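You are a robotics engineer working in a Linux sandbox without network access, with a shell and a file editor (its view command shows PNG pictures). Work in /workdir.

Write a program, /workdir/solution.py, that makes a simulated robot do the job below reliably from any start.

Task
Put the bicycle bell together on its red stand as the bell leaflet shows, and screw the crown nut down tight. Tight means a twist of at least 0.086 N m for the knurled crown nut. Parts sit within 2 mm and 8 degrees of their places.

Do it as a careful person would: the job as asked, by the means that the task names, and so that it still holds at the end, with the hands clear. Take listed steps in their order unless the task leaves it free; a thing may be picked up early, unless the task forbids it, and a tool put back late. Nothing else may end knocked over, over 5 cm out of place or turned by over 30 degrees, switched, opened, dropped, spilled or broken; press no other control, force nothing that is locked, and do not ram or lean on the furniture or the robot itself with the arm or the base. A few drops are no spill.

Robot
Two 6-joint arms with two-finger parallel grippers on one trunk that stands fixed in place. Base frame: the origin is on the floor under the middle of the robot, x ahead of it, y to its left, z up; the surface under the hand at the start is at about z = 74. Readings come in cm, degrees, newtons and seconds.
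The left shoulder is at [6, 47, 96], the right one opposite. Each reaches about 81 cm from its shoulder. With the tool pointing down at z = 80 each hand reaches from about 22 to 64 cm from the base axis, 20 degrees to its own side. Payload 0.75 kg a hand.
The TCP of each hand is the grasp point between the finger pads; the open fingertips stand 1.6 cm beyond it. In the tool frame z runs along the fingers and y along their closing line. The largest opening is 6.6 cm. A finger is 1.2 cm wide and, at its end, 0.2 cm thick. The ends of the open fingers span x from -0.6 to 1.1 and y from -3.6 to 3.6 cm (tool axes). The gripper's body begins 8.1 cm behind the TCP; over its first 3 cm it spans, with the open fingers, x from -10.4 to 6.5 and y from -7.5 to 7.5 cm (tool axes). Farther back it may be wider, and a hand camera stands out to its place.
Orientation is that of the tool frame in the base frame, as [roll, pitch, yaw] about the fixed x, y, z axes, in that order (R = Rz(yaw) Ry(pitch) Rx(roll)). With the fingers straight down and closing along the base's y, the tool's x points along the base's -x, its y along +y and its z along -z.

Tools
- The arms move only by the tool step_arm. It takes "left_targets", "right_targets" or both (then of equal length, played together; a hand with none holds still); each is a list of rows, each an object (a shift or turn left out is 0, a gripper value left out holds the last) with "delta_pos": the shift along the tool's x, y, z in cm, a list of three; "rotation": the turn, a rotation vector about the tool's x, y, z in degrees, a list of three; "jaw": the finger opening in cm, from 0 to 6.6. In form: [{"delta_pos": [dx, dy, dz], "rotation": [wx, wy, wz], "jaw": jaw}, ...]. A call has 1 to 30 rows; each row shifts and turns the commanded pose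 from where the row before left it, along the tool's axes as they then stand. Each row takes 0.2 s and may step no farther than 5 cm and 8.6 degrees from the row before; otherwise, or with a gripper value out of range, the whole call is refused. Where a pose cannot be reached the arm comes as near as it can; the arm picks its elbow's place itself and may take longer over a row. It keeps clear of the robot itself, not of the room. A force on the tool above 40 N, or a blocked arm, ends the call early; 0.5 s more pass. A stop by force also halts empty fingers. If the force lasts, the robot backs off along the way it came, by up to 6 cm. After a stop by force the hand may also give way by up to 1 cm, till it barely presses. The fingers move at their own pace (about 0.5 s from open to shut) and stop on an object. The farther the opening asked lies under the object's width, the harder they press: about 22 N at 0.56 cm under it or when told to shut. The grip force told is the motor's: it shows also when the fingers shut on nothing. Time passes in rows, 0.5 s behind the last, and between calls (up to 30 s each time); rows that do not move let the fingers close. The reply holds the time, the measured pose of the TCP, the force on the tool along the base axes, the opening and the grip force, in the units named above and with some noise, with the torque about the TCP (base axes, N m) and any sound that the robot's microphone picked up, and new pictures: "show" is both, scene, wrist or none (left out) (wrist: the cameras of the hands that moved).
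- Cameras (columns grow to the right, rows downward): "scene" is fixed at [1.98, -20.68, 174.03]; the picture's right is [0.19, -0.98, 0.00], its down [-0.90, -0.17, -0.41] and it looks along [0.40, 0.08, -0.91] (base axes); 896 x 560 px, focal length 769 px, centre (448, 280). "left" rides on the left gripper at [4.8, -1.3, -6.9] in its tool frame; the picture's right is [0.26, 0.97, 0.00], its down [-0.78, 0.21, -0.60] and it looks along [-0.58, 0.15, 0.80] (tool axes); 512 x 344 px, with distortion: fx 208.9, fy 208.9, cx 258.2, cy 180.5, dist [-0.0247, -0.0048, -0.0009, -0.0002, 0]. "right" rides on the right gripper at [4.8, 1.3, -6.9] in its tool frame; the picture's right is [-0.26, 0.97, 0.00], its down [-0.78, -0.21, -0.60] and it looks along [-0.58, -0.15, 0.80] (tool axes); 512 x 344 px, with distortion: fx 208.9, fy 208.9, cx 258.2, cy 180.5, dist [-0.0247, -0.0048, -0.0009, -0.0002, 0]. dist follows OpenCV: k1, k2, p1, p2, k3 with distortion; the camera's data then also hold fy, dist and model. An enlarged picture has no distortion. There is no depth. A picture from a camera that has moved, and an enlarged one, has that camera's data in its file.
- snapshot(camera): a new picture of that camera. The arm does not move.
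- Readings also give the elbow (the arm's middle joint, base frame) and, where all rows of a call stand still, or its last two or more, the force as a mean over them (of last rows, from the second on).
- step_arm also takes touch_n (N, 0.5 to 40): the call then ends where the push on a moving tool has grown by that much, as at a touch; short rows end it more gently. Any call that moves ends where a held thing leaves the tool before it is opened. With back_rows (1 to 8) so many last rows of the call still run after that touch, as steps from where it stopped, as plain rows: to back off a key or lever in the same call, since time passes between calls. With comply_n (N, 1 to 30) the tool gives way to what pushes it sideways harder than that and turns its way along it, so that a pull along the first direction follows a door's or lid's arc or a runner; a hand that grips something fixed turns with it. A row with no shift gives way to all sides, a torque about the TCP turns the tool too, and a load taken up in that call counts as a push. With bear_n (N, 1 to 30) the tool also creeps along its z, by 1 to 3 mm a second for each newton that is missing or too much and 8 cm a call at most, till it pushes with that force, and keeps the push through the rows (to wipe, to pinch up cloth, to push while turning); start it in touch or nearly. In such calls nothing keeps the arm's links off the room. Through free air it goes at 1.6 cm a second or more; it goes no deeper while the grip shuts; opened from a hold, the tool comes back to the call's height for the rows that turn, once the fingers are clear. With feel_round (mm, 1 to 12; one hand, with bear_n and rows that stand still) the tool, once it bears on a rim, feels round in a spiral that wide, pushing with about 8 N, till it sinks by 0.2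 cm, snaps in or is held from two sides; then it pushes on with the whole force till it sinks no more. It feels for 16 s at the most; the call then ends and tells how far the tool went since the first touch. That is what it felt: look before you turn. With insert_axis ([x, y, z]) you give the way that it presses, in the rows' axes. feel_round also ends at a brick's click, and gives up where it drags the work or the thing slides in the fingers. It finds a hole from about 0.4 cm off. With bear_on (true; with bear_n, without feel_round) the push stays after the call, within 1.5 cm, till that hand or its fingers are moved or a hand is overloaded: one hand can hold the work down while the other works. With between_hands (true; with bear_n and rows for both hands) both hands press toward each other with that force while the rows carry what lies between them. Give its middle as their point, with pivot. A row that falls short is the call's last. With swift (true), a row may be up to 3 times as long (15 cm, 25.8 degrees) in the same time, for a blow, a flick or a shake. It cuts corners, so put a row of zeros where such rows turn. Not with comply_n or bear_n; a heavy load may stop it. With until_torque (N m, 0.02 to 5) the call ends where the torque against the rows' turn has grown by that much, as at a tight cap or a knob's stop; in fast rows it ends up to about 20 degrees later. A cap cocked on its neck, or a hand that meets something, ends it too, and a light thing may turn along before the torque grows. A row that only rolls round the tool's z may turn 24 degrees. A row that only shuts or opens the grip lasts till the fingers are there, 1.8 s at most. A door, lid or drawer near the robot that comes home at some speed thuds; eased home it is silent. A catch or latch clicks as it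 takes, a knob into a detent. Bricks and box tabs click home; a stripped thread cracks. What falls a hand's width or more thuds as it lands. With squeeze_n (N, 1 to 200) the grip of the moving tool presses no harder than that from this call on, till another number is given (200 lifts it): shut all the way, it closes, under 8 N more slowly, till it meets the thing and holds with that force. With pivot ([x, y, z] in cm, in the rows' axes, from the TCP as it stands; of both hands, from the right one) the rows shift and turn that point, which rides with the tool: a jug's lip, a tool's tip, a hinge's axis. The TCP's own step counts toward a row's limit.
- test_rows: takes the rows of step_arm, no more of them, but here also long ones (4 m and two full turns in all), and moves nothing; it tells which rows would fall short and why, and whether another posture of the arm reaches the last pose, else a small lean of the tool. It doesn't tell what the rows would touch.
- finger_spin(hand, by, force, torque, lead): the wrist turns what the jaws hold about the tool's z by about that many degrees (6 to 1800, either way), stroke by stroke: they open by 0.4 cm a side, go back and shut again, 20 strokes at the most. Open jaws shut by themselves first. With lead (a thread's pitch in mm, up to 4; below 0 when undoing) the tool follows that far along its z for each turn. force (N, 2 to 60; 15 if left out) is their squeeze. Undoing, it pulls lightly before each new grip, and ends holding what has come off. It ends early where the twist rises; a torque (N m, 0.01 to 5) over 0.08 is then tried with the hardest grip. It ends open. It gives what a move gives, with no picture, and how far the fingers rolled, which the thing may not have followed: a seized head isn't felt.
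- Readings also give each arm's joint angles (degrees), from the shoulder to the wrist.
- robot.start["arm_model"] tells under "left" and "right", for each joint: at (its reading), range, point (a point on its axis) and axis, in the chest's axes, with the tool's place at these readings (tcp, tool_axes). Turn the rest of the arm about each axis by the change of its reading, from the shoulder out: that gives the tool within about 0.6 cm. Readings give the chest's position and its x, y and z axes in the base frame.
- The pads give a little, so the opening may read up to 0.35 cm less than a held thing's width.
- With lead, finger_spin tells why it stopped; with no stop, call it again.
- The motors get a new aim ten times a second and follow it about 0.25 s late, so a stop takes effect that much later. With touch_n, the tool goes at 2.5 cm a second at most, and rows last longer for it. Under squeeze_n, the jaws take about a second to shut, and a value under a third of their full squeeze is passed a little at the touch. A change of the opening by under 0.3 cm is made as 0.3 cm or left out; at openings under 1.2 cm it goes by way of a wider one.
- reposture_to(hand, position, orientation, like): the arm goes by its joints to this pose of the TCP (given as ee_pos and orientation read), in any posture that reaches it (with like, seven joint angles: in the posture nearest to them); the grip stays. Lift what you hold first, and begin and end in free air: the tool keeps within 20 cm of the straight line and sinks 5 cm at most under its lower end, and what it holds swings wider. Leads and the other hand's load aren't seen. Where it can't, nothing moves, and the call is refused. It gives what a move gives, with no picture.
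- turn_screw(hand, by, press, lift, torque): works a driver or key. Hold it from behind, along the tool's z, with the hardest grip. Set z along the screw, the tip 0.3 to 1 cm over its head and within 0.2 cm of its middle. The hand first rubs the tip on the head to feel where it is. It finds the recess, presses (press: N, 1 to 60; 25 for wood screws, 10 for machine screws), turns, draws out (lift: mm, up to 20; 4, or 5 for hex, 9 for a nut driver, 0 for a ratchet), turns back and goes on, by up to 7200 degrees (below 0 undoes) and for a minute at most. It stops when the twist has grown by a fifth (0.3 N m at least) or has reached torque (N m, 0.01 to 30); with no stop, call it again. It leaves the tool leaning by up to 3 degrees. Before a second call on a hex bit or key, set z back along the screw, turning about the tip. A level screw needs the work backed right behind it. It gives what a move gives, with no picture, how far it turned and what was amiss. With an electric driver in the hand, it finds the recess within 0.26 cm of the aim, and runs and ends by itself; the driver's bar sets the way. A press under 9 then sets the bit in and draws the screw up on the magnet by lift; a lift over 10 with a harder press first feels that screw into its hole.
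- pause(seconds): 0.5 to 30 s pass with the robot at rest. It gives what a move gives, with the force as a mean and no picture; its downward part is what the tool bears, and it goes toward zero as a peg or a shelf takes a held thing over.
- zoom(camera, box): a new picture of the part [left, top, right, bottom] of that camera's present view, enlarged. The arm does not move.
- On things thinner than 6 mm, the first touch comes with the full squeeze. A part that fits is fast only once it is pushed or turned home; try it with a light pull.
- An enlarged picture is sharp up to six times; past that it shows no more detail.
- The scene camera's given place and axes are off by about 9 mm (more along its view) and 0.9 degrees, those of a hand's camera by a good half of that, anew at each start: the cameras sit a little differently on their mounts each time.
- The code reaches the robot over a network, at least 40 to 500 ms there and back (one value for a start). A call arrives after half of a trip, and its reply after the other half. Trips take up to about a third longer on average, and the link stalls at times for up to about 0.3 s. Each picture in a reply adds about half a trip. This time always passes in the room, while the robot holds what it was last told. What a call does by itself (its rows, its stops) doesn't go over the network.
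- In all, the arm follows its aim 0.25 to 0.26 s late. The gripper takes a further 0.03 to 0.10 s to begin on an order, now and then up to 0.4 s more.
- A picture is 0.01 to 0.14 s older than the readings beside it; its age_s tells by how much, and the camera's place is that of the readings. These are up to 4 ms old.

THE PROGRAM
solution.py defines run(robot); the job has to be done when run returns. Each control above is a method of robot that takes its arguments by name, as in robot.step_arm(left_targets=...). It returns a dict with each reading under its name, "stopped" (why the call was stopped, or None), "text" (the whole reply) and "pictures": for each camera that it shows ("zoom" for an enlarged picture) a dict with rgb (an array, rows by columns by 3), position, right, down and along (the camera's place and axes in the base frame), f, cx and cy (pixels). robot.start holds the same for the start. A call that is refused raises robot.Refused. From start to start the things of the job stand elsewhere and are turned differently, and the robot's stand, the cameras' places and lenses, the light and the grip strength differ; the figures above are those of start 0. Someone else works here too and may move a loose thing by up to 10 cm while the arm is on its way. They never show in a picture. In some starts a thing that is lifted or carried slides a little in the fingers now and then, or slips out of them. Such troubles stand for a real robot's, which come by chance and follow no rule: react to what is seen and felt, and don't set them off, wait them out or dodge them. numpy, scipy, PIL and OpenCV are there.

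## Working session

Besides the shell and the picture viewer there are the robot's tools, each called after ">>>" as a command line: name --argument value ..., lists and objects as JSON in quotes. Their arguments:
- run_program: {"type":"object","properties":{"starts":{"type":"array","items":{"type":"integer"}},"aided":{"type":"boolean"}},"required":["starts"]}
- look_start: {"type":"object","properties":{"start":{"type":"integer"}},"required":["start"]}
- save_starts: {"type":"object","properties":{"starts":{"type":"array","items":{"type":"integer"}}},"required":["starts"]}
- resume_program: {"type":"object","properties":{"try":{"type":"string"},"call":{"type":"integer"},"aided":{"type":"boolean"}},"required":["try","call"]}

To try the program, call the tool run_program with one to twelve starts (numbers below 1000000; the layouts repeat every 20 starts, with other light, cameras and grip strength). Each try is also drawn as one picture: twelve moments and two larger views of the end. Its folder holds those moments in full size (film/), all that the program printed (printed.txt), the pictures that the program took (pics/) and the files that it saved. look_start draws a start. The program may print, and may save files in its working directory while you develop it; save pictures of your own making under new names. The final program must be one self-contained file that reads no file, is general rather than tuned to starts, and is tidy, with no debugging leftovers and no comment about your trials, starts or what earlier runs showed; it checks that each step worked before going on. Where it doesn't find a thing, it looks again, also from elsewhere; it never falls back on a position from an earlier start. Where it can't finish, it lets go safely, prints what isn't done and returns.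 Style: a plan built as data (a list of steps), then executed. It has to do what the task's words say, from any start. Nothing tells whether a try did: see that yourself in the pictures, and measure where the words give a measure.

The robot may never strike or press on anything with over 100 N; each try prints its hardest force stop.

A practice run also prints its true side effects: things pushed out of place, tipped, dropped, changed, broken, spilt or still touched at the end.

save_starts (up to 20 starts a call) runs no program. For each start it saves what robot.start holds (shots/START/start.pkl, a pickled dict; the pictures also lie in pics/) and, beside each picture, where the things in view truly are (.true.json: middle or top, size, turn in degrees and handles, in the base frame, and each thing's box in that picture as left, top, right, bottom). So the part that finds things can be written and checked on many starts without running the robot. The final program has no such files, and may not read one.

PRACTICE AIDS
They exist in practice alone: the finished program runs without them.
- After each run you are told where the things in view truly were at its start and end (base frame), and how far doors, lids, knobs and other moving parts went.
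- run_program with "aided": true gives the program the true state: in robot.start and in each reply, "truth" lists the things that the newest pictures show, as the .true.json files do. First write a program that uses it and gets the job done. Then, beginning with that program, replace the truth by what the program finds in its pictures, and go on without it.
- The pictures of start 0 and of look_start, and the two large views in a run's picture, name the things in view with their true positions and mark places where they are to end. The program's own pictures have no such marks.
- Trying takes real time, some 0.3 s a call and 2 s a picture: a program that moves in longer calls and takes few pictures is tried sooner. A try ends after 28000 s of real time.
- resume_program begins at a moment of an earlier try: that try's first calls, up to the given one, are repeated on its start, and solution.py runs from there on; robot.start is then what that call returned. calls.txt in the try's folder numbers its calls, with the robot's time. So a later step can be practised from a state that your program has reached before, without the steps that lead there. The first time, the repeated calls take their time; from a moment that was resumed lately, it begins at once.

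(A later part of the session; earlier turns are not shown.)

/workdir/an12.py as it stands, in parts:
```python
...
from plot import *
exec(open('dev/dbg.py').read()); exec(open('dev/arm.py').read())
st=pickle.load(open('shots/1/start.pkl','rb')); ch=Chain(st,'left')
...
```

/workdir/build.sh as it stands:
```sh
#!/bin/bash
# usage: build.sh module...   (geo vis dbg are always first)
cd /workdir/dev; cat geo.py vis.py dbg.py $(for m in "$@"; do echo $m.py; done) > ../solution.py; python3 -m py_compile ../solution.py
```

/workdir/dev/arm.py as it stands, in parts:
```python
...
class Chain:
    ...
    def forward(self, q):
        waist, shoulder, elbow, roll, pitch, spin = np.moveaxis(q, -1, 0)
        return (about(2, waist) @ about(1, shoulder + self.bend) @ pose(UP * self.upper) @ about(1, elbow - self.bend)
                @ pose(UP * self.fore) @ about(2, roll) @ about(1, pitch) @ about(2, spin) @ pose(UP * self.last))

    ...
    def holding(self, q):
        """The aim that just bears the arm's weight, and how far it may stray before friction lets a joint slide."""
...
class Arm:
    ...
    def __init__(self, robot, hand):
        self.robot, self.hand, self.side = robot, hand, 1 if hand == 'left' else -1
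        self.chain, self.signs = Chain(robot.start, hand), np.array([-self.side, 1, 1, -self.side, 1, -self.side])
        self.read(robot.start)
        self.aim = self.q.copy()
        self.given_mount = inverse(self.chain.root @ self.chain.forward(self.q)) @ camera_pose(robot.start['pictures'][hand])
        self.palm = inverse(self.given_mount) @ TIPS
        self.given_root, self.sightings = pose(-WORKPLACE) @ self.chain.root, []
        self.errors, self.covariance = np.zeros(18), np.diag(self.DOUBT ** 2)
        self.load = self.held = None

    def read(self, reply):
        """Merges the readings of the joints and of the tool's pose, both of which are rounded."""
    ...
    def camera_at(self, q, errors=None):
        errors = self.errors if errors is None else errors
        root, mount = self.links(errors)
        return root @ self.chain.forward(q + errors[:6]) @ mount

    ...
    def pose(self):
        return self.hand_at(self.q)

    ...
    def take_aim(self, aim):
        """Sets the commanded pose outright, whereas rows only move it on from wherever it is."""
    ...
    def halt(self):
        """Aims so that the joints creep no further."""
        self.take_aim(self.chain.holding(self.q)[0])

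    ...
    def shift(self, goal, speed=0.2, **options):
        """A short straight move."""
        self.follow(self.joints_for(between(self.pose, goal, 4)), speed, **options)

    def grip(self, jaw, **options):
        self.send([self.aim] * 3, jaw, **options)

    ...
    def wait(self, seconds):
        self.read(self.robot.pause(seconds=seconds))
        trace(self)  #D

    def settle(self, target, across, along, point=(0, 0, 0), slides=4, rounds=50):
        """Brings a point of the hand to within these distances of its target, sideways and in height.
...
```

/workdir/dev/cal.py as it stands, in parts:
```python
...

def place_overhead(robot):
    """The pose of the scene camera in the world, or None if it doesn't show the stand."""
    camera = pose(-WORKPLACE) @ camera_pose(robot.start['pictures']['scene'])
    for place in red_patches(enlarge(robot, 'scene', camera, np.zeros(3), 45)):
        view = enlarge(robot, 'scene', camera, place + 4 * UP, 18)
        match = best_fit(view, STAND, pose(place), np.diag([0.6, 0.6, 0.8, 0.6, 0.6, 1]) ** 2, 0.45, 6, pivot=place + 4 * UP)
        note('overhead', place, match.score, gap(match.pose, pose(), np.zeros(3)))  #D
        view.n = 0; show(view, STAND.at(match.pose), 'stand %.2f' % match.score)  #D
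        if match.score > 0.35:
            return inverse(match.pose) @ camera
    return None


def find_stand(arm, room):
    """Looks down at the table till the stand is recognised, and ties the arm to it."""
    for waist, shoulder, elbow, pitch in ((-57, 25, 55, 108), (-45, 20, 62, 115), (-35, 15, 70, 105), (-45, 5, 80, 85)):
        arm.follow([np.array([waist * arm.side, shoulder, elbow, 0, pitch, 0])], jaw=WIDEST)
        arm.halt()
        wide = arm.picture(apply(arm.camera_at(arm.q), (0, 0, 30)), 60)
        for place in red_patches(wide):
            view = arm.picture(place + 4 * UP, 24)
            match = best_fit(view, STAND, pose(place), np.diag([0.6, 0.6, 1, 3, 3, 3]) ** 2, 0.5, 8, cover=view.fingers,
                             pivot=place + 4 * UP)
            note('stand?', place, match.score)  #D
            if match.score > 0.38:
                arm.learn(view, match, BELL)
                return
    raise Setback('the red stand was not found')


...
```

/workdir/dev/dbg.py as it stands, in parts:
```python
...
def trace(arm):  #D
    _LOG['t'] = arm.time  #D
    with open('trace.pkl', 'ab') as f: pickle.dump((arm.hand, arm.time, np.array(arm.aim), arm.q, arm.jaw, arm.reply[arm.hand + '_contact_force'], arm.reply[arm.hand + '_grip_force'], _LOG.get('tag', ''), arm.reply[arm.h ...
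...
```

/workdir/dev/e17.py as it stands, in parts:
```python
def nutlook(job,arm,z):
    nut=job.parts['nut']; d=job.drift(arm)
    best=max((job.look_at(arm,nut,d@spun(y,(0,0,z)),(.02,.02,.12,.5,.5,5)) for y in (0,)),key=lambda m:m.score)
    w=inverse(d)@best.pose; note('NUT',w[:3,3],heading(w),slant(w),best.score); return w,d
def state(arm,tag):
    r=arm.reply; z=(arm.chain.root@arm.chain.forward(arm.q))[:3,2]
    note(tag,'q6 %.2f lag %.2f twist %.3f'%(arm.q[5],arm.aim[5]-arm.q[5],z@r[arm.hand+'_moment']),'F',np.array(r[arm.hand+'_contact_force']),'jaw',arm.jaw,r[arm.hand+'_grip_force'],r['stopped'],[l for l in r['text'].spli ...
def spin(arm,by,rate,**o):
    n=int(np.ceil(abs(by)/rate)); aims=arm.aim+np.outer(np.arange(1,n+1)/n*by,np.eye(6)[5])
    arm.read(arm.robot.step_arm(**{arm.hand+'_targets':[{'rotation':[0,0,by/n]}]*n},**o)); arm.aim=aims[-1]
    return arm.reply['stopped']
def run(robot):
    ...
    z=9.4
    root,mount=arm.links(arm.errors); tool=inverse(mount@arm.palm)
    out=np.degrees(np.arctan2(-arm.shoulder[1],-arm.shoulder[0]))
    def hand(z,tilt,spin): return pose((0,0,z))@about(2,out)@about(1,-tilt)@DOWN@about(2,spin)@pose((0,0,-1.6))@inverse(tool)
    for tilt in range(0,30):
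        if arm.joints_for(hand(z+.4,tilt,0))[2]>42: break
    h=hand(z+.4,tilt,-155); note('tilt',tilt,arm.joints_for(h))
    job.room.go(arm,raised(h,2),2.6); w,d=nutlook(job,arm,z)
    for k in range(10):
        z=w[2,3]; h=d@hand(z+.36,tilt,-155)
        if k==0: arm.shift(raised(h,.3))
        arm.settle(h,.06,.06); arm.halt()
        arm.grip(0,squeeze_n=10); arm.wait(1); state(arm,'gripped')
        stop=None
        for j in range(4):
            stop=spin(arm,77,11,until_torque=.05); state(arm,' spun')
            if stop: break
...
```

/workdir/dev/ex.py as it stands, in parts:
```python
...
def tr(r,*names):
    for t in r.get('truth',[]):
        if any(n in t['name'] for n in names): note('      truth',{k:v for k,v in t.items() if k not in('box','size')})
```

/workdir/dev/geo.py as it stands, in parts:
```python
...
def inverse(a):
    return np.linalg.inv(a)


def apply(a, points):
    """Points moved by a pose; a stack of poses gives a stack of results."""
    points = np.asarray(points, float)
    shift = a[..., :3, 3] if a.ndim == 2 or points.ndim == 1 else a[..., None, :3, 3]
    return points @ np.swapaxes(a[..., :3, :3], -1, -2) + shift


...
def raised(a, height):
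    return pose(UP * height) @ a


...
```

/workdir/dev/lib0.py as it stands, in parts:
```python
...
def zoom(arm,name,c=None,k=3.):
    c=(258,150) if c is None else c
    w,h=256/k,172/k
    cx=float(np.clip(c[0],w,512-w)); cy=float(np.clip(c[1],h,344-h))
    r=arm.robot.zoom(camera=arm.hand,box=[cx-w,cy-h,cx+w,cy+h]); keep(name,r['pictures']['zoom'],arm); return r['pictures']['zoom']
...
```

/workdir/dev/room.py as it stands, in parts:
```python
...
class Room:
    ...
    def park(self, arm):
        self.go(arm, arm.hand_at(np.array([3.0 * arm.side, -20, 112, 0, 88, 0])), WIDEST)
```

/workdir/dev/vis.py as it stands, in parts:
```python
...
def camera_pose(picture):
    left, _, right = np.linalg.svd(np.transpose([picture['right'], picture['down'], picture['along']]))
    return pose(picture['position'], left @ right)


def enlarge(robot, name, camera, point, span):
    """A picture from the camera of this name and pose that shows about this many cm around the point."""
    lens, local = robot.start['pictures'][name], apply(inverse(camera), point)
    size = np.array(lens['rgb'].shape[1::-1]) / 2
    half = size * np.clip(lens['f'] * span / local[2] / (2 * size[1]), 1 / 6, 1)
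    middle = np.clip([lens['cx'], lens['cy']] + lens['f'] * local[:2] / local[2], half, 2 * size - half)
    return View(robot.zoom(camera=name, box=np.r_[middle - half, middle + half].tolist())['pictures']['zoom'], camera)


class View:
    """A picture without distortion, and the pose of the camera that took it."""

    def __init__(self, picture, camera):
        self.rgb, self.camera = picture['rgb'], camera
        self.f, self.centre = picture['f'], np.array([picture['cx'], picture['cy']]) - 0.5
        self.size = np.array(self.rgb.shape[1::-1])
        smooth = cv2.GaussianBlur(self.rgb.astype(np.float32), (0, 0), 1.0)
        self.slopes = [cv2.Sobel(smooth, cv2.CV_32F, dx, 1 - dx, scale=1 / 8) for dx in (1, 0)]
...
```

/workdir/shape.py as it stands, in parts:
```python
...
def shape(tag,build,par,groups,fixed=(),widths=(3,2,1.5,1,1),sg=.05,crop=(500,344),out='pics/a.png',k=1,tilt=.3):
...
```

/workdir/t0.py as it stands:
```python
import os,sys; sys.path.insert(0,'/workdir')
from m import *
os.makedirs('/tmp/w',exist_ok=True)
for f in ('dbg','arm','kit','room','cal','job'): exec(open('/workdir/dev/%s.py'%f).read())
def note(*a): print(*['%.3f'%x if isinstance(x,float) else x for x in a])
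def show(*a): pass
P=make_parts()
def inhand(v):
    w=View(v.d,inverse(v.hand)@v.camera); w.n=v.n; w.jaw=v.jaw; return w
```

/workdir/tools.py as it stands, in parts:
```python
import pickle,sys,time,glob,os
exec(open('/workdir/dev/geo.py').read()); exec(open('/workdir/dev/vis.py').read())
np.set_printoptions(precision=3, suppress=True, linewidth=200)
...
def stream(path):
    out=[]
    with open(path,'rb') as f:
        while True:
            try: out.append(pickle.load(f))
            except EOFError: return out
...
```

>>> resume_program --try "019_start1" --call 556 --aided true

```text
start 1: the program crashed; ended at 936 s after 6 calls; force stops 0; side effects: none; picture: runs/023_start1/film.png
truly, at the start (base frame, cm): thumb lever middle [33.0, -8.2, 75.6], turned 31.0 degrees; return spring middle [33.9, 8.1, 75.2], turned -58.0 degrees; white gear middle [35.5, 12.5, 75.9], turned -90.0 degrees; brass pinion middle [35.5, 20.0, 76.0], turned -90.0 degrees; green rotor middle [43.5, 13.5, 76.2], turned -90.0 degrees; striker ring middle [43.8, 21.0, 75.9], turned -90.0 degrees; striker ring middle [50.6, 21.0, 75.9], turned -90.0 degrees; chrome dome middle [44.9, -13.0, 76.0], turned 166.0 degrees; knurled crown nut middle [34.7, -16.4, 75.5], turned -27.0 degrees; bell stand middle [44.0, 1.0, 79.7], turned -90.0 degrees; bell board middle [43.0, 1.0, 75.1], turned -90.0 degrees; bell leaflet middle [70.0, -26.5, 87.3], turned -90.0 degrees; folded orange t-shirt middle [72.5, 29.2, 77.1], turned -89.0 degrees
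truly, at the end (base frame, cm): thumb lever middle [41.5, -0.3, 81.8], turned -93.0 degrees; return spring middle [43.6, -2.7, 80.5], turned -132.0 degrees; chrome dome middle [44.0, 1.0, 82.7], turned 91.0 degrees; knurled crown nut middle [44.0, 1.0, 84.9], turned 162.0 degrees; bell stand middle [44.0, 1.0, 79.7], turned -90.0 degrees; bell board middle [43.0, 1.0, 75.1], turned -90.0 degrees; orange t-shirt middle [73.7, 6.5, 76.6], its own corners (two of the hem, then the upper outer ends) [[71.4, 12.0, 74.6], [76.1, 9.5, 74.2], [70.3, 5.6, 74.1], [88.3, 6.7, 74.7]], the middle of its top edge [77.5, 2.6, 74.2], 20% lying open; bell leaflet middle [70.0, -26.5, 87.3], turned -90.0 degrees; folded orange t-shirt middle [72.5, 29.2, 77.1], turned -89.0 degrees; folded orange t-shirt middle [73.0, 29.8, 75.0], turned -91.0 degrees
Traceback (most recent call last):
  File "solution.py", line 1271, in run
    job.room.go(arm,raised(h,2),2.6); w,d=nutlook(job,arm,z)
                                          ~~~~~~~^^^^^^^^^^^
  File "solution.py", line 1250, in nutlook
    nut=job.parts['nut']; d=job.drift(arm)
                            ~~~~~~~~~^^^^^
  File "solution.py", line 1121, in drift
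    view = arm.picture(BELL - 0.8 * UP, 7.5)
  File "solution.py", line 626, in picture
    view = enlarge(self.robot, self.hand, self.camera_at(self.q), point, span)
  File "solution.py", line 222, in enlarge
    lens, local = robot.start['pictures'][name], apply(inverse(camera), point)
                  ~~~~~~~~~~~~~~~~~~~~~~~^^^^^^
KeyError: 'right'
```

```bash
cd /workdir && python3 - <<'E'
import re
s=open('dev/vis.py').read()
a=s.index('def enlarge'); b=s.index('class View')
s=s[:a]+s[b:]
open('dev/vis.py','w').write(s)
s=open('dev/arm.py').read()
s=s.replace("""        self.given_mount = inverse(self.chain.root @ self.chain.forward(self.q)) @ camera_pose(robot.start['pictures'][hand])
""","""        self.lens = robot.start['pictures'][hand]
        self.given_mount = inverse(self.chain.root @ self.chain.forward(self.q)) @ camera_pose(self.lens)
""")
s=s.replace("""        view = enlarge(self.robot, self.hand, self.camera_at(self.q), point, span)
""","""        camera, lens = self.camera_at(self.q), self.lens
        local, size = apply(inverse(camera), point), np.array(lens['rgb'].shape[1::-1]) / 2
        half = size * np.clip(lens['f'] * span / local[2] / (2 * size[1]), 1 / 6, 1)
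        middle = np.clip([lens['cx'], lens['cy']] + lens['f'] * local[:2] / local[2], half, 2 * size - half)
        reply = self.robot.zoom(camera=self.hand, box=np.r_[middle - half, middle + half].tolist())
        view = View(reply['pictures']['zoom'], camera)
""")
open('dev/arm.py','w').write(s)
s=open('dev/cal.py').read()
a=s.index('def place_overhead'); b=s.index('def find_stand')
open('dev/cal.py','w').write(s[:a]+s[b:])
E
./build.sh arm kit room cal job ex e17
```

```text
(no output)
```

>>> resume_program --try "019_start1" --call 556 --aided true

```text
start 1: the program ran to its end; ended at 1071 s after 101 calls; force stops 0; side effects: none; picture: runs/024_start1/film.png
truly, at the start (base frame, cm): thumb lever middle [33.0, -8.2, 75.6], turned 31.0 degrees; return spring middle [33.9, 8.1, 75.2], turned -58.0 degrees; white gear middle [35.5, 12.5, 75.9], turned -90.0 degrees; brass pinion middle [35.5, 20.0, 76.0], turned -90.0 degrees; green rotor middle [43.5, 13.5, 76.2], turned -90.0 degrees; striker ring middle [43.8, 21.0, 75.9], turned -90.0 degrees; striker ring middle [50.6, 21.0, 75.9], turned -90.0 degrees; chrome dome middle [44.9, -13.0, 76.0], turned 166.0 degrees; knurled crown nut middle [34.7, -16.4, 75.5], turned -27.0 degrees; bell stand middle [44.0, 1.0, 79.7], turned -90.0 degrees; bell board middle [43.0, 1.0, 75.1], turned -90.0 degrees; bell leaflet middle [70.0, -26.5, 87.3], turned -90.0 degrees; folded orange t-shirt middle [72.5, 29.2, 77.1], turned -89.0 degrees
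truly, at the end (base frame, cm): thumb lever middle [41.5, -0.3, 81.8], turned -93.0 degrees; chrome dome middle [44.0, 1.0, 82.7], turned 91.0 degrees; knurled crown nut middle [44.0, 1.0, 84.7], turned -15.0 degrees; cage nut middle [54.0, -51.5, 76.1], turned -90.0 degrees; cage nut middle [54.0, -58.0, 76.1], turned -90.0 degrees; worn pulley middle [55.0, -65.5, 76.1], turned -90.0 degrees; dust shield middle [60.5, -51.5, 75.9], turned -90.0 degrees; dust shield middle [60.5, -58.0, 75.9], turned -90.0 degrees
```

```bash
cd /workdir && cut -c1-230 runs/024_start1/log.txt | grep -v "drift\|look nut"
```

```text
[921 0] tilt 11 [  51.962   52.373   44.521   -0.973   72.182 -157.909]
[935 1] NUT [ 0.003 -0.024  9.409] -0.176 0.107 0.568
[953 1]    settled 9 slides left 2 aims 2 s 14 [-0.03   0.011  0.041  0.183  0.161 -0.097]
[958 1] gripped q6 -157.89 lag -0.01 twist -0.035 F [3.3 5.3 0.7] jaw 1.540 9.200 None []
[958 1]  spun q6 -81.46 lag 0.56 twist -0.046 F [ 1.9  1.7 -0.2] jaw 1.570 10.000 None []
[958 1]  spun q6 -4.59 lag 0.68 twist -0.060 F [-0.9 -0.4 -1. ] jaw 1.520 8.700 None []
[958 1]  spun q6 72.52 lag 0.58 twist 0.017 F [-6.6 -9.  -3.3] jaw 1.540 9.200 None []
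[958 1]  spun q6 149.68 lag 0.42 twist -0.024 F [-12.1 -15.   -5.7] jaw 1.520 8.700 None []
[958 1]       truth {'name': 'knurled crown nut', 'centre': [44.0, 1.0, 84.8], 'yaw': -144.0, 'tilt': 0, 'foot_top_z': [84.2, 85.4]}
[973 1] back q6 -154.76 lag 0.17 twist -0.025 F [ 8.8 12.1  1.4] jaw 2.620 0.000 None []
[973 1] NUT [ 0.006 -0.025  9.353] -0.101 0.139 0.620
[973 1]       truth {'name': 'chrome dome', 'centre': [44.0, 1.0, 82.7], 'yaw': 91.0, 'tilt': 1, 'foot_top_z': [81.6, 83.8]}
[973 1]       truth {'name': 'knurled crown nut', 'centre': [44.0, 1.0, 84.8], 'yaw': -144.0, 'tilt': 0, 'foot_top_z': [84.2, 85.4]}
[982 1]    settled 6 slides left 3 aims 3 s 9 [-0.019 -0.013 -0.052  0.02   0.161  0.101]
[986 1] gripped q6 -157.67 lag -0.01 twist -0.038 F [-0.8 -0.1 -0.2] jaw 1.540 8.400 None []
[986 1]  spun q6 -81.39 lag 0.71 twist -0.033 F [-5.9 -6.  -0.2] jaw 1.570 9.100 None []
[986 1]  spun q6 -4.29 lag 0.61 twist -0.001 F [3.  3.2 0.5] jaw 1.520 7.700 None []
[986 1]  spun q6 73.02 lag 0.30 twist -0.042 F [-1.9 -2.7 -0.2] jaw 1.540 10.000 None []
[986 1]  spun q6 149.80 lag 0.52 twist -0.009 F [6.1 8.2 3.3] jaw 1.500 9.200 None []
[986 1]       truth {'name': 'knurled crown nut', 'centre': [44.0, 1.0, 84.8], 'yaw': -85.0, 'tilt': 0, 'foot_top_z': [84.1, 85.4]}
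[1003 1] back q6 -154.40 lag 0.04 twist -0.000 F [ 9.  11.5  1.6] jaw 2.610 0.200 None []
[1003 2] NUT [-0.004 -0.02   9.279] 4.760 0.112 0.575
[1003 2]       truth {'name': 'chrome dome', 'centre': [44.0, 1.0, 82.7], 'yaw': 91.0, 'tilt': 1, 'foot_top_z': [81.6, 83.8]}
[1003 2]       truth {'name': 'knurled crown nut', 'centre': [44.0, 1.0, 84.8], 'yaw': -85.0, 'tilt': 0, 'foot_top_z': [84.1, 85.4]}
[1005 2]    settled 1 slides left 3 aims 0 s 2 [-0.008  0.058  0.019  0.107  0.06   0.355]
[1010 2] gripped q6 -157.76 lag 0.27 twist 0.034 F [-5.9 -6.8 -0.4] jaw 1.540 8.400 None []
[1010 2]  spun q6 -80.90 lag 0.41 twist -0.030 F [-4.6 -5.6 -2.6] jaw 1.570 9.200 None []
[1010 2]  spun q6 -3.90 lag 0.41 twist -0.021 F [11.2 15.4  4.1] jaw 1.520 7.200 None []
[1010 2]  spun q6 73.01 lag 0.50 twist -0.025 F [-11.  -12.8  -3.2] jaw 1.570 11.100 None []
[1010 2]  spun q6 150.60 lag -0.09 twist 0.008 F [-2.2 -3.1  0.1] jaw 0.020 0.400 stopped in row 7 (right hand): the held thing left the tool; the commanded pose is now the measured one []
[1010 2]       truth {'name': 'knurled crown nut', 'centre': [44.0, 1.0, 84.7], 'yaw': -15.0, 'tilt': 0, 'foot_top_z': [84.1, 85.3]}
[1010 2] t: 1020.9
left_ee_pos: [31.2, 48.4, 105.3]
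left_orientation: [179.9, 0.2, -176.9]
left_contact_force: [-0.3, 0.3, 0.3]
left_moment: [-0.02, -0.01, 0.02]
left_width: 6.59
left_grip_force: 0.0
left_joint angles: [-3.1, -20.3, 0.0, 112.1, -0.1, 88.1, -0.1]
left_elbow: [1.19, 46.7, 126.21]
right_ee_pos: [43.82, 0.99, 87.04]
right_orientation: [173.3, -9.4, 82.3]
right_contact_force: [-2.2, -3.1, 0.1]
right_moment: [0.16, -0.03, 0.01]
right_width: 0.02
right_grip_force: 0.4
right_joint angles: [52.1, 51.9, 0.0, 44.2, -1.1, 72.3, 150.6]
right_elbow: [22.81, -25.5, 109.8]
right joints allow a turn ab
[1023 2] halted q6 150.60 lag -0.02 twist 0.006 F [7.1 9.6 1.6] jaw 0.020 0.000 None []
[1024 2] hard q6 150.60 lag -0.02 twist -0.006 F [6.5 9.  1.5] jaw 0.020 0.100 None []
[1024 2]   more q6 151.80 lag 0.28 twist 0.001 F [ 9.  11.4  1.9] jaw 0.020 0.000 None []
[1024 2]   more q6 153.30 lag 0.28 twist -0.064 F [2.6 4.1 0. ] jaw 0.020 0.000 None []
[1024 2]   more q6 154.73 lag 0.35 twist -0.033 F [ 3.1  2.4 -0.2] jaw 0.020 0.000 None []
[1024 2]   more q6 156.22 lag 0.36 twist -0.022 F [ 2.1  3.8 -1.4] jaw 0.020 0.000 None []
[1024 2]   more q6 157.59 lag 0.49 twist -0.010 F [ -8.4 -10.4  -2.8] jaw 0.020 0.000 None []
[1024 2]       truth {'name': 'chrome dome', 'centre': [44.0, 1.0, 82.7], 'yaw': 91.0, 'tilt': 0, 'foot_top_z': [81.6, 83.8]}
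[1024 2]       truth {'name': 'knurled crown nut', 'centre': [44.0, 1.0, 84.7], 'yaw': -15.0, 'tilt': 0, 'foot_top_z': [84.1, 85.3]}
[1024 2]       truth {'name': 'bell stand', 'centre': [44.0, 1.0, 79.7], 'yaw': -90.0, 'tilt': 0, 'foot_top_z': [74.9, 84.6]}
[1024 2]   more q6 159.21 lag 0.37 twist -0.033 F [2.6 3.1 0.5] jaw 0.020 0.000 None []
[1024 2]   more q6 160.83 lag 0.25 twist -0.014 F [ -9.8 -12.   -3.3] jaw 0.020 0.100 None []
[1024 2]   more q6 162.13 lag 0.46 twist -0.036 F [3.3 5.  0.5] jaw 0.020 0.100 None []
[1024 2]   more q6 163.82 lag 0.27 twist -0.035 F [4.4 6.4 0.2] jaw 0.020 0.100 None []
[1024 2]   more q6 165.21 lag 0.38 twist 0.005 F [4.8 6.3 1. ] jaw 0.020 0.000 None []
[1024 2]       truth {'name': 'chrome dome', 'centre': [44.0, 1.0, 82.7], 'yaw': 91.0, 'tilt': 0, 'foot_top_z': [81.6, 83.8]}
[1024 2]       truth {'name': 'knurled crown nut', 'centre': [44.0, 1.0, 84.7], 'yaw': -15.0, 'tilt': 0, 'foot_top_z': [84.1, 85.3]}
[1024 2]       truth {'name': 'bell stand', 'centre': [44.0, 1.0, 79.7], 'yaw': -90.0, 'tilt': 0, 'foot_top_z': [74.9, 84.6]}
[1024 2]   more q6 166.62 lag 0.46 twist -0.016 F [4.8 5.6 0.1] jaw 0.020 0.100 None []
[1024 2]   more q6 168.31 lag 0.28 twist 0.029 F [ 2.3  3.2 -1.6] jaw 0.020 0.000 None []
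[1024 2]   more q6 169.80 lag 0.29 twist -0.005 F [-5.5 -7.2 -1.6] jaw 0.020 0.000 None []
[1024 2]   more q6 171.24 lag 0.35 twist -0.023 F [-10.3 -12.   -3.2] jaw 0.020 0.000 None []
[1024 2]   more q6 172.83 lag 0.26 twist -0.009 F [ -9.1 -11.6  -3.1] jaw 0.020 0.100 None []
[1024 2]       truth {'name': 'chrome dome', 'centre': [44.0, 1.0, 82.7], 'yaw': 91.0, 'tilt': 0, 'foot_top_z': [81.6, 83.8]}
[1024 2]       truth {'name': 'knurled crown nut', 'centre': [44.0, 1.0, 84.7], 'yaw': -15.0, 'tilt': 0, 'foot_top_z': [84.1, 85.3]}
[1024 2]       truth {'name': 'bell stand', 'centre': [44.0, 1.0, 79.7], 'yaw': -90.0, 'tilt': 0, 'foot_top_z': [74.9, 84.6]}
[1024 2]   more q6 174.31 lag 0.27 twist -0.001 F [-5.7 -8.  -1.2] jaw 0.020 0.100 None []
[1024 2]   more q6 174.41 lag 1.68 twist -0.124 F [-0.5 -1.6 -0.9] jaw 0.020 0.200 None []
[1024 2]   more q6 174.43 lag 3.15 twist -0.148 F [2.3 2.  0.9] jaw 0.020 0.100 None []
[1024 2]   more q6 174.43 lag 4.66 twist -0.164 F [1.3 2.4 0.2] jaw 0.020 0.100 None []
[1024 2]   more q6 174.42 lag 6.16 twist -0.109 F [-11.9 -13.8  -2.9] jaw 0.020 0.000 None []
[1024 2]       truth {'name': 'chrome dome', 'centre': [44.0, 1.0, 82.7], 'yaw': 91.0, 'tilt': 0, 'foot_top_z': [81.6, 83.8]}
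[1024 2]       truth {'name': 'knurled crown nut', 'centre': [44.0, 1.0, 84.7], 'yaw': -15.0, 'tilt': 0, 'foot_top_z': [84.1, 85.3]}
[1024 2]       truth {'name': 'bell stand', 'centre': [44.0, 1.0, 79.7], 'yaw': -90.0, 'tilt': 0, 'foot_top_z': [74.9, 84.6]}
[1024 2]   more q6 174.42 lag 7.66 twist -0.145 F [-10.  -11.8  -1.9] jaw 0.020 0.000 None []
[1024 2]   more q6 174.43 lag 9.15 twist -0.121 F [-1.3 -1.7  0.3] jaw 0.020 0.000 None []
[1049 2] halted q6 174.42 lag 0.01 twist -0.005 F [6.5 7.2 0.8] jaw 0.020 0.000 None []
[1056 2] back q6 -154.85 lag 0.07 twist 0.016 F [-1.4 -1.5 -0.1] jaw 2.610 0.100 None []
[1056 3] NUT [-0.004 -0.042  9.184] 3.442 0.115 0.615
[1056 3]       truth {'name': 'chrome dome', 'centre': [44.0, 1.0, 82.7], 'yaw': 91.0, 'tilt': 0, 'foot_top_z': [81.6, 83.8]}
[1056 3]       truth {'name': 'knurled crown nut', 'centre': [44.0, 1.0, 84.7], 'yaw': -15.0, 'tilt': 0, 'foot_top_z': [84.1, 85.3]}
```

```bash
cd /workdir && python3 - <<'E'
from t0 import *
for h,t,aim,q,jaw,F,g,tag,M in stream('runs/024_start1/trace.pkl'):
    if 1000<t<1060: print(t,q,jaw,g)
E
grep -n "" runs/024_start1/calls.txt | sed -n 600,625p; ls runs/024_start1/pics | tail -30
```

```text
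1003.1 [  51.966   52.23    45.17    -1.222   71.554 -154.401] 2.61 0.2
1005.7 [  51.96    52.452   44.702   -1.092   72.025 -157.496] 2.61 0.1
1006.6 [  51.969   52.589   44.573   -1.      71.984 -157.763] 2.61 0.0
1008.9 [  52.035   52.562   44.788   -1.07    71.916 -157.764] 1.55 8.3
1010.5 [  52.045   52.585   44.698   -1.086   72.009 -157.759] 1.54 8.4
1022.0 [ 52.098  51.903  44.194  -1.116  72.196 150.6  ] 0.02 0.1
1023.2 [ 52.1    51.903  44.209  -1.116  72.206 150.6  ] 0.02 0.0
1024.4 [ 52.101  51.875  44.28   -1.116  72.183 150.601] 0.02 0.1
1049.7 [ 50.691  51.859  43.285   1.197  72.629 174.421] 0.02 0.0
1051.4 [ 50.693  51.85   43.267   0.997  72.62  174.407] 2.61 0.1
1056.1 [  50.698   51.816   43.008    1.118   73.107 -154.853] 2.61 0.1
600:600 995.1 s step_arm
601:601 997.2 s step_arm
602:602 997.4 s snapshot
603:603 998.7 s step_arm
604:604 1002.3 s step_arm
605:605 1003.1 s reposture_to
606:606 1003.3 s zoom
607:607 1004.4 s zoom
608:608 1004.7 s snapshot
609:609 1005.7 s reposture_to
610:610 1006.6 s reposture_to
611:611 1008.9 s step_arm
612:612 1010.5 s pause
613:613 1013.8 s step_arm
614:614 1015.9 s step_arm
615:615 1018.0 s step_arm
616:616 1020.9 s step_arm
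617:617 1021.0 s snapshot
618:618 1022.0 s reposture_to
619:619 1023.2 s pause
620:620 1024.4 s step_arm
621:621 1025.5 s step_arm
622:622 1026.6 s step_arm
623:623 1027.6 s step_arm
624:624 1028.7 s step_arm
625:625 1029.8 s step_arm
644_zoom.json
644_zoom.png
645_zoom.json
645_zoom.png
646_right.json
646_right.png
660_right.json
660_right.png
664_zoom.json
664_zoom.png
665_zoom.json
665_zoom.png
666_right.json
666_right.png
676_right.json
676_right.png
685_right.json
685_right.png
691_right.json
691_right.png
697_right.json
697_right.png
703_right.json
703_right.png
710_zoom.json
710_zoom.png
711_zoom.json
711_zoom.png
712_right.json
712_right.png
```

```bash
cd /workdir && python3 -c "
import cv2,numpy as np,glob
ims=[]
for f in ('660_right','676_right','685_right','666_right'):
    im=cv2.imread('runs/024_start1/pics/%s.png'%f); im=im[110:290,110:380]; im=cv2.resize(im,(640,427),interpolation=cv2.INTER_CUBIC); cv2.putText(im,f,(4,20),0,.7,(0,255,255),2); ims.append(im)
cv2.imwrite('pics/a.png',np.vstack([np.hstack(ims[:2]),np.hstack(ims[2:])]))"
```

```text
(no output)
```

View /workdir/pics/a.png

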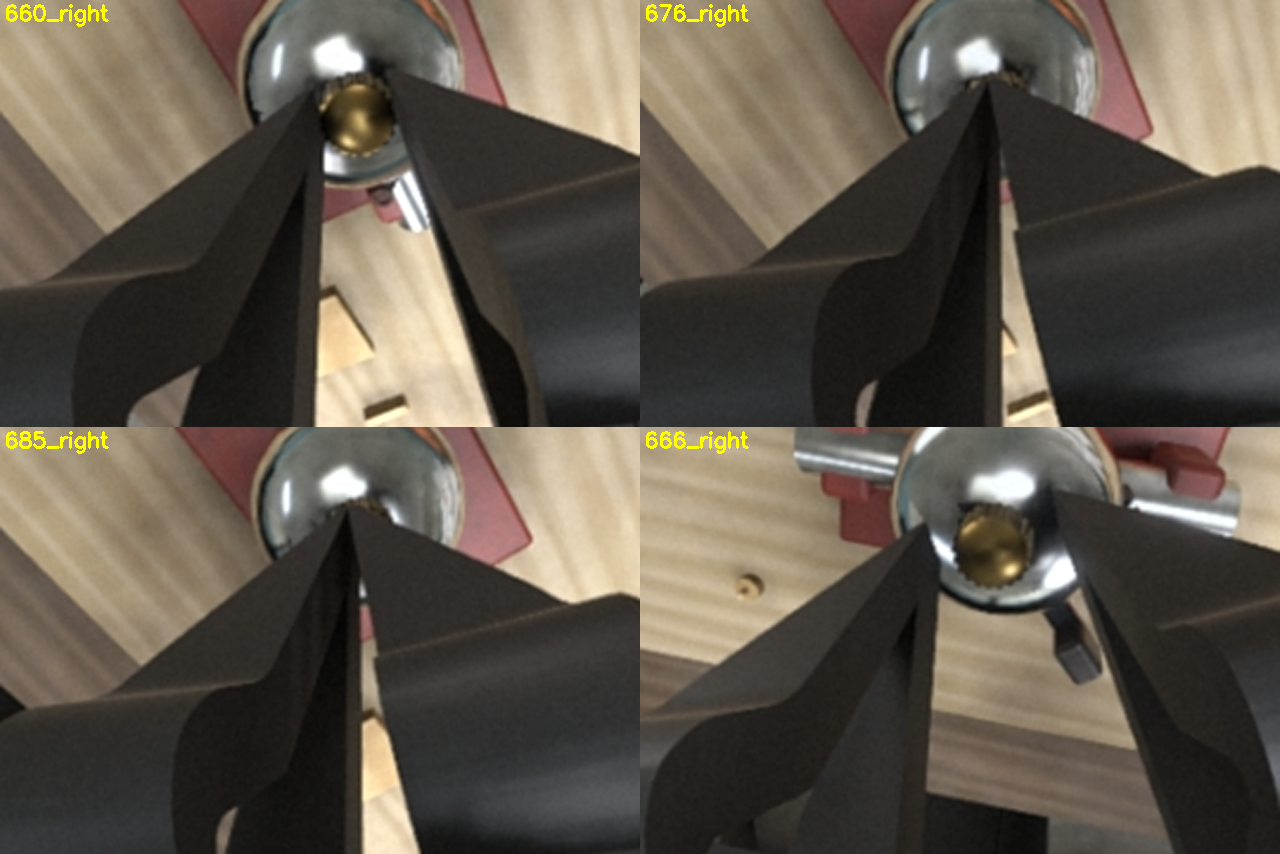

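```bash
cd /workdir && python3 - <<'E'
s=open('dev/e17.py').read()
a=s.index("    for k in range(10):")
s=s[:a]+'''    arm.shift(raised(d@h,.3)); stop=None
    def regrip(sp):
        h=d@hand(max(z+.25,9.25),tilt,sp); arm.settle(h,.08,.1,rounds=12)
        aim,play=arm.chain.holding(arm.q); aim[1:3]+=.6*play[1:3]; arm.take_aim(aim)
        arm.grip(0,squeeze_n=10); state(arm,'gripped'); return apply(arm.pose@tool,(0,0,1.6))
    for k in range(10):
        z=w[2,3]; p0=regrip(-155)
        for j in range(4):
            stop=spin(arm,77,11,until_torque=.05); dp=apply(arm.pose@tool,(0,0,1.6))-p0; state(arm,' spun %s'%dp)
            if stop: break
            if dp[2]>.25 and j<3: arm.grip(2.6); p0=regrip(-155+77*(j+1))
        if stop:
            tr(robot.snapshot(camera=arm.hand),'nut'); arm.halt(); arm.wait(.5); state(arm,'halted')
        arm.grip(2.6); spin(arm,-155-arm.aim[5],22); arm.halt(); state(arm,'back')
        w,d=nutlook(job,arm,z); tr(robot.snapshot(camera=arm.hand),'nut')
        if stop and w[2,3]<9.03: break
    z=w[2,3]+.15; spin(arm,140,22); regrip(-15); arm.grip(0,squeeze_n=200); state(arm,'hard')
    for j in range(30):
        spin(arm,1.,.5); state(arm,'  more')
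        if j%6==5: tr(robot.snapshot(camera=arm.hand),'nut','stand')
    arm.halt(); state(arm,'halted'); arm.grip(2.6); w,d=nutlook(job,arm,z)
    arm.shift(raised(arm.pose,3)); job.room.park(arm)
'''
open('dev/e17.py','w').write(s)
E
./build.sh arm kit room cal job ex e17
```

```text
(no output)
```

>>> resume_program --try "019_start1" --call 556 --aided true

```text
start 1: the program ran to its end; ended at 1171 s after 168 calls; force stops 0; side effects: none; picture: runs/025_start1/film.png
truly, at the start (base frame, cm): thumb lever middle [33.0, -8.2, 75.6], turned 31.0 degrees; return spring middle [33.9, 8.1, 75.2], turned -58.0 degrees; white gear middle [35.5, 12.5, 75.9], turned -90.0 degrees; brass pinion middle [35.5, 20.0, 76.0], turned -90.0 degrees; green rotor middle [43.5, 13.5, 76.2], turned -90.0 degrees; striker ring middle [43.8, 21.0, 75.9], turned -90.0 degrees; striker ring middle [50.6, 21.0, 75.9], turned -90.0 degrees; chrome dome middle [44.9, -13.0, 76.0], turned 166.0 degrees; knurled crown nut middle [34.7, -16.4, 75.5], turned -27.0 degrees; bell stand middle [44.0, 1.0, 79.7], turned -90.0 degrees; bell board middle [43.0, 1.0, 75.1], turned -90.0 degrees; bell leaflet middle [70.0, -26.5, 87.3], turned -90.0 degrees; folded orange t-shirt middle [72.5, 29.2, 77.1], turned -89.0 degrees
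truly, at the end (base frame, cm): thumb lever middle [41.4, -0.4, 81.8], turned -92.0 degrees; white gear middle [43.8, 2.3, 81.5], turned 24.0 degrees; chrome dome middle [43.9, 1.0, 82.8], turned 144.0 degrees; knurled crown nut middle [43.9, 0.8, 84.5], turned 156.0 degrees; cage nut middle [54.0, -51.5, 76.1], turned -90.0 degrees; cage nut middle [54.0, -58.0, 76.1], turned -90.0 degrees; worn pulley middle [55.0, -65.5, 76.1], turned -90.0 degrees; dust shield middle [60.5, -51.5, 75.9], turned -90.0 degrees; dust shield middle [60.5, -58.0, 75.9], turned -90.0 degrees
```

```bash
cd /workdir && cut -c1-170 runs/025_start1/log.txt | grep -v "look nut" | sed 's/None \[\]//; s/knurled crown //; s/foot_top_z//'
```

```text
[921 0] tilt 11 [  51.962   52.373   44.521   -0.973   72.182 -157.909]
[935 1] drift 0.548 62.000 [-0.024 -0.022 -0.002 -0.022  0.023  0.018]
[935 1] NUT [ 0.002 -0.042  9.413] -0.252 0.072 0.571
[946 1]    settled 5 slides left 3 aims 2 s 7 [-0.027  0.054 -0.023  0.275 -0.005 -0.172]
[949 1] gripped q6 -158.09 lag 0.00 twist -0.060 F [1.5 3.3 4.5] jaw 1.540 8.600 
[949 1]  spun [-0.041  0.138  0.014] q6 -81.70 lag 0.61 twist -0.063 F [-4.5 -4.2  0.3] jaw 1.620 11.400 
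[949 1]  spun [ 0.117  0.07  -0.006] q6 -4.59 lag 0.50 twist -0.034 F [10.2 13.7  4.9] jaw 1.520 7.700 
[949 1]  spun [ 0.044  0.049 -0.039] q6 72.35 lag 0.57 twist 0.006 F [4.  4.8 1.8] jaw 1.620 10.700 
[949 1]  spun [ 0.085  0.036 -0.049] q6 149.42 lag 0.49 twist 0.007 F [5.3 6.3 2.3] jaw 1.550 9.000 
[964 1] back q6 -154.58 lag 0.11 twist 0.007 F [ 9.4 11.8  2.2] jaw 2.540 0.100 
[964 1] drift 0.521 130.000 [-0.008 -0.006 -0.01   0.005  0.098 -0.06 ]
[964 1] NUT [-0.    -0.03   9.349] -1.320 0.214 0.572
[964 1]       truth {'name': 'nut', 'centre': [44.0, 1.0, 84.8], 'yaw': -145.0, 'tilt': 0, '': [84.2, 85.4]}
[967 1]    settled 2 slides left 2 aims 0 s 3 [-0.021 -0.003 -0.096 -0.218  0.164 -0.05 ]
[970 1] gripped q6 -157.99 lag 0.04 twist 0.031 F [-2.3 -1.1  2.7] jaw 1.550 8.500 
[970 1]  spun [-0.025  0.121 -0.007] q6 -81.59 lag 0.63 twist -0.056 F [-10.2 -11.8  -0.8] jaw 1.620 10.300 
[970 1]  spun [ 0.086  0.037 -0.026] q6 -4.29 lag 0.33 twist -0.055 F [-6.  -7.3 -0.1] jaw 1.520 9.700 
[970 1]  spun [-0.088  0.095 -0.26 ] q6 72.40 lag 0.64 twist -0.063 F [ 7.8 12.   4. ] jaw 1.600 12.200 
[970 1]  spun [ 0.099  0.138 -0.209] q6 149.42 lag 0.63 twist -0.035 F [-3.2 -4.2  0.3] jaw 1.540 10.400 
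[985 1] back q6 -155.08 lag -0.00 twist -0.006 F [2.5 4.6 1. ] jaw 2.640 0.200 
[985 2] drift 0.574 97.000 [-0.032 -0.044 -0.    -0.012  0.089 -0.046]
[985 2] NUT [-0.02  -0.025  9.259] 2.160 0.236 0.516
[985 2]       truth {'name': 'nut', 'centre': [44.0, 1.0, 84.8], 'yaw': -88.0, 'tilt': 0, '': [84.1, 85.4]}
[987 2]    settled 1 slides left 3 aims 0 s 2 [ 0.004  0.072  0.091  0.24  -0.008  0.01 ]
[990 2] gripped q6 -157.89 lag 0.04 twist 0.000 F [-10.9 -13.4  -0.4] jaw 1.570 9.000 
[990 2]  spun [0.052 0.405 0.075] q6 -81.18 lag 0.33 twist -0.067 F [-1.3 -0.6 -0.6] jaw 1.620 10.800 
[990 2]  spun [ 0.26   0.102 -0.124] q6 -4.17 lag 0.32 twist -0.032 F [2.6 3.  0.4] jaw 1.500 9.300 
[990 2]  spun [ 0.158  0.172 -0.157] q6 72.69 lag 0.46 twist -0.025 F [-6.4 -6.   0.7] jaw 1.580 12.000 
[990 2]  spun [ 0.314  0.174 -0.055] q6 149.59 lag 0.56 twist -0.015 F [ 8.3 10.8  1.3] jaw 1.550 10.700 
[1008 2] back q6 -154.67 lag 0.21 twist -0.026 F [11.4 14.9  4.4] jaw 2.660 0.200 
[1008 3] drift 0.439 67.000 [-0.038 -0.021 -0.013 -0.029  0.061 -0.032]
[1008 3] NUT [-0.017 -0.117  9.18 ] 8.442 0.197 0.575
[1008 3]       truth {'name': 'nut', 'centre': [43.9, 0.9, 84.7], 'yaw': -28.0, 'tilt': 0, '': [84.1, 85.3]}
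[1010 3]    settled 1 slides left 3 aims 0 s 2 [-0.001 -0.001 -0.012  0.082  0.036  0.196]
[1013 3] gripped q6 -157.67 lag 0.07 twist -0.017 F [4.5 6.9 3.9] jaw 1.570 8.500 
[1013 3]  spun [-0.058  0.107  0.02 ] q6 -81.27 lag 0.66 twist -0.063 F [7.2 8.8 4.4] jaw 1.620 10.500 
[1013 3]  spun [ 0.022 -0.034  0.085] q6 -3.70 lag 0.09 twist -0.014 F [-4.9 -5.3  0.9] jaw 1.500 8.900 
[1013 3]  spun [-0.029  0.042 -0.093] q6 72.92 lag 0.47 twist -0.025 F [5.5 5.9 4.2] jaw 1.600 12.200 
[1013 3]  spun [ 0.074  0.077 -0.122] q6 149.73 lag 0.66 twist -0.041 F [4.5 5.  0.5] jaw 1.550 9.800 
[1031 3] back q6 -154.47 lag 0.19 twist 0.007 F [ 4.5  5.9 -0.2] jaw 2.660 0.000 
[1031 4] drift 0.508 95.000 [-0.043 -0.077 -0.021 -0.037  0.099 -0.04 ]
[1031 4] NUT [-0.019 -0.052  9.148] -3.707 0.183 0.558
[1031 4]       truth {'name': 'nut', 'centre': [43.9, 0.9, 84.6], 'yaw': 32.0, 'tilt': 0, '': [84.0, 85.2]}
[1052 4]    settled 11 slides left 2 aims 3 s 21 [-0.014 -0.026  0.134  0.169  0.126  0.032]
[1055 4] gripped q6 -157.77 lag 0.01 twist -0.037 F [-5.2 -7.1  0.1] jaw 1.570 8.100 
[1055 4]  spun [-0.044  0.123 -0.019] q6 -81.20 lag 0.44 twist -0.012 F [4.4 5.9 2.6] jaw 1.630 10.100 
[1055 4]  spun [ 0.046  0.065 -0.017] q6 -3.98 lag 0.22 twist -0.007 F [6.1 6.2 4.9] jaw 1.520 8.200 
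[1055 4]  spun [ 0.021  0.06  -0.157] q6 72.42 lag 0.82 twist -0.033 F [8.  9.9 4.8] jaw 1.620 12.000 
[1055 4]  spun [ 0.043  0.048 -0.161] q6 149.70 lag 0.54 twist 0.013 F [-5.9 -7.3  0.1] jaw 1.570 9.800 
[1071 4] back q6 -154.79 lag 0.21 twist -0.040 F [ 0.8  1.4 -0.4] jaw 2.560 0.000 
[1071 5] drift 0.346 60.000 [-0.056 -0.044  0.008 -0.018  0.081  0.04 ]
[1071 5] NUT [-0.038 -0.127  9.068] 4.342 0.125 0.518
[1071 5]       truth {'name': 'nut', 'centre': [43.9, 0.9, 84.6], 'yaw': 94.0, 'tilt': 0, '': [83.9, 85.2]}
[1074 5]    settled 1 slides left 3 aims 0 s 2 [-0.022  0.016 -0.034 -0.013  0.076  0.056]
[1076 5] gripped q6 -157.99 lag 0.09 twist -0.001 F [-6.6 -6.9  0.3] jaw 1.550 8.600 
[1076 5]  spun [-0.025  0.073  0.031] q6 -81.40 lag 0.50 twist -0.048 F [-1.2  0.1  0.8] jaw 1.620 11.000 
[1076 5]  spun [0.047 0.009 0.014] q6 -4.76 lag 0.86 twist -0.081 F [6.1 7.3 3.5] jaw 1.520 8.400 
[1076 5]  spun [-0.053  0.066 -0.161] q6 72.85 lag 0.24 twist -0.034 F [-2.7 -3.9  0.1] jaw 1.620 10.400 
[1076 5]  spun [ 0.152  0.476 -0.033] q6 149.84 lag 0.26 twist -0.076 F [10.4 13.4  0.1] jaw 1.460 8.000 
[1094 5] back q6 -154.70 lag 0.31 twist 0.007 F [ 1.2  2.3 -0.4] jaw 2.560 0.100 
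[1094 6] drift 0.420 72.000 [-0.045 -0.079 -0.021 -0.077  0.036  0.069]
[1094 6] NUT [-0.029 -0.111  9.02 ] 5.559 0.132 0.530
[1094 6]       truth {'name': 'nut', 'centre': [43.9, 0.8, 84.5], 'yaw': -174.0, 'tilt': 0, '': [83.9, 85.1]}
[1097 6]    settled 1 slides left 3 aims 0 s 2 [-0.021 -0.006 -0.033  0.014  0.109  0.215]
[1100 6] gripped q6 -157.77 lag 0.07 twist 0.004 F [-6.3 -8.5  0.2] jaw 1.570 8.700 
[1100 6]  spun [-0.335  0.181  0.028] q6 -113.59 lag 32.88 twist 0.020 F [-8.1 -9.4 -1.2] jaw 1.620 10.800 stopped in row 5 (right hand): the torque grew by the amount as
[1100 6]       truth {'name': 'nut', 'centre': [43.9, 0.8, 84.5], 'yaw': -176.0, 'tilt': 0, '': [83.9, 85.1]}
[1105 6] halted q6 -113.69 lag 0.12 twist -0.002 F [ 9.1 13.7  2.6] jaw 1.620 10.200 
[1108 6] back q6 -154.48 lag 0.31 twist -0.015 F [ 9.  12.7  1.3] jaw 2.620 0.200 
[1108 7] drift 0.343 65.000 [-0.053 -0.044  0.004 -0.025  0.058  0.042]
[1108 7] NUT [-0.032 -0.13   9.007] 3.843 0.136 0.513
[1108 7]       truth {'name': 'nut', 'centre': [43.9, 0.8, 84.5], 'yaw': -176.0, 'tilt': 0, '': [83.9, 85.1]}
[1120 7]    settled 6 slides left 1 aims 1 s 7 [-0.021  0.028 -0.073  0.038 -0.025 -0.095]
[1123 7] gripped q6 -18.10 lag 0.01 twist -0.003 F [5.1 7.  4.6] jaw 1.540 8.900 
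[1124 7] hard q6 -18.10 lag 0.01 twist -0.034 F [4.3 6.5 3.9] jaw 1.490 33.300 
[1124 7]   more q6 -17.28 lag 0.19 twist -0.078 F [-0.7 -0.3  1.9] jaw 1.490 33.400 
[1124 7]   more q6 -16.40 lag 0.31 twist -0.069 F [-10.3 -13.4  -0.7] jaw 1.490 33.400 
[1124 7]   more q6 -15.80 lag 0.70 twist -0.071 F [12.  13.3  9.2] jaw 1.490 33.000 
[1124 7]   more q6 -14.50 lag 0.40 twist -0.060 F [-6.  -7.6  0.1] jaw 1.490 33.200 
[1124 7]   more q6 -13.48 lag 0.39 twist -0.071 F [-6.1 -7.8  0.2] jaw 1.490 32.400 
[1124 7]   more q6 -12.39 lag 0.29 twist -0.078 F [-6.9 -8.5  0.2] jaw 1.490 33.400 
[1124 7]       truth {'name': 'nut', 'centre': [43.9, 0.8, 84.5], 'yaw': 178.0, 'tilt': 0, '': [83.9, 85.1]}
[1124 7]       truth {'name': 'bell stand', 'centre': [43.9, 0.8, 79.7], 'yaw': -90.0, 'tilt': 0, '': [74.9, 84.6]}
[1124 7]   more q6 -11.68 lag 0.59 twist -0.098 F [3.3 2.4 4.1] jaw 1.490 32.800 
[1124 7]   more q6 -10.40 lag 0.31 twist -0.084 F [5.4 7.4 5.5] jaw 1.470 33.000 
[1124 7]   more q6 -9.38 lag 0.29 twist -0.037 F [-0.5 -2.   1.9] jaw 1.470 32.900 
[1124 7]   more q6 -8.77 lag 0.68 twist -0.080 F [10.9 12.2  8.5] jaw 1.470 33.000 
[1124 7]   more q6 -7.48 lag 0.39 twist -0.041 F [0.4 0.4 0.2] jaw 1.470 32.900 
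[1124 7]   more q6 -6.81 lag 0.72 twist -0.069 F [10.1 12.2  6.7] jaw 1.470 33.000 
[1124 7]       truth {'name': 'nut', 'centre': [43.9, 0.8, 84.5], 'yaw': 173.0, 'tilt': 0, '': [83.9, 85.1]}
[1124 7]       truth {'name': 'bell stand', 'centre': [43.9, 0.8, 79.7], 'yaw': -90.0, 'tilt': 0, '': [74.9, 84.6]}
[1124 7]   more q6 -5.49 lag 0.40 twist -0.109 F [-7.3 -8.5  0.6] jaw 1.470 33.300 
[1124 7]   more q6 -4.86 lag 0.77 twist -0.109 F [10.1 12.4  8.1] jaw 1.470 33.500 
[1124 7]   more q6 -3.48 lag 0.39 twist -0.056 F [2.6 4.4 4.2] jaw 1.470 33.200 
[1124 7]   more q6 -2.51 lag 0.42 twist -0.078 F [ 0.  -0.5  1.5] jaw 1.470 33.100 
[1124 7]   more q6 -1.81 lag 0.72 twist -0.147 F [7.3 9.8 7.4] jaw 1.470 33.100 
[1124 7]   more q6 -0.78 lag 0.69 twist -0.073 F [-6.4 -8.4 -0.5] jaw 1.470 32.500 
[1124 7]       truth {'name': 'nut', 'centre': [43.9, 0.8, 84.5], 'yaw': 168.0, 'tilt': 0, '': [83.9, 85.1]}
[1124 7]       truth {'name': 'bell stand', 'centre': [43.9, 0.8, 79.7], 'yaw': -91.0, 'tilt': 0, '': [74.9, 84.6]}
[1124 7]   more q6 0.63 lag 0.28 twist -0.096 F [-0.1 -0.2  1.9] jaw 1.470 32.700 
[1124 7]   more q6 1.32 lag 0.59 twist -0.095 F [7.6 8.9 6.7] jaw 1.470 33.200 
[1124 7]   more q6 2.32 lag 0.58 twist -0.105 F [ -9.1 -12.9   0.5] jaw 1.470 33.100 
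[1124 7]   more q6 3.54 lag 0.37 twist -0.073 F [7.2 8.1 6.5] jaw 1.470 33.300 
[1124 7]   more q6 4.38 lag 0.52 twist -0.113 F [ 7.4 11.   6.9] jaw 1.470 32.800 
[1124 7]   more q6 5.41 lag 0.50 twist -0.130 F [-2.9 -3.1  2.8] jaw 1.490 32.900 
[1124 7]       truth {'name': 'nut', 'centre': [43.9, 0.8, 84.5], 'yaw': 162.0, 'tilt': 0, '': [83.9, 85.1]}
[1124 7]       truth {'name': 'bell stand', 'centre': [43.9, 0.8, 79.7], 'yaw': -91.0, 'tilt': 0, '': [74.9, 84.6]}
[1124 7]   more q6 6.20 lag 0.70 twist -0.099 F [-2.6 -3.2  3. ] jaw 1.490 33.100 
[1124 7]   more q6 7.30 lag 0.61 twist -0.131 F [-2.8 -3.2  1.9] jaw 1.490 32.900 
[1124 7]   more q6 8.43 lag 0.48 twist -0.084 F [7.1 9.2 7. ] jaw 1.490 32.700 
[1124 7]   more q6 9.61 lag 0.30 twist -0.144 F [ 9.4 13.1  8.1] jaw 1.490 33.400 
[1124 7]   more q6 10.03 lag 0.88 twist -0.123 F [-7.4 -7.2  0. ] jaw 1.490 33.300 
[1124 7]   more q6 11.41 lag 0.50 twist -0.150 F [1.3 0.3 1.4] jaw 1.490 32.800 
[1124 7]       truth {'name': 'nut', 'centre': [43.9, 0.8, 84.5], 'yaw': 156.0, 'tilt': 0, '': [83.9, 85.1]}
[1124 7]       truth {'name': 'bell stand', 'centre': [43.9, 0.8, 79.7], 'yaw': -91.0, 'tilt': 0, '': [74.9, 84.6]}
[1158 7] halted q6 11.44 lag -0.04 twist -0.007 F [ 2.1  3.1 -1. ] jaw 1.490 32.900 
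[1160 8] drift 0.448 149.000 [-0.078 -0.158 -0.022  0.098  0.056 -0.102]
[1160 8] NUT [-0.016 -0.009  9.022] -5.635 0.241 0.557
```

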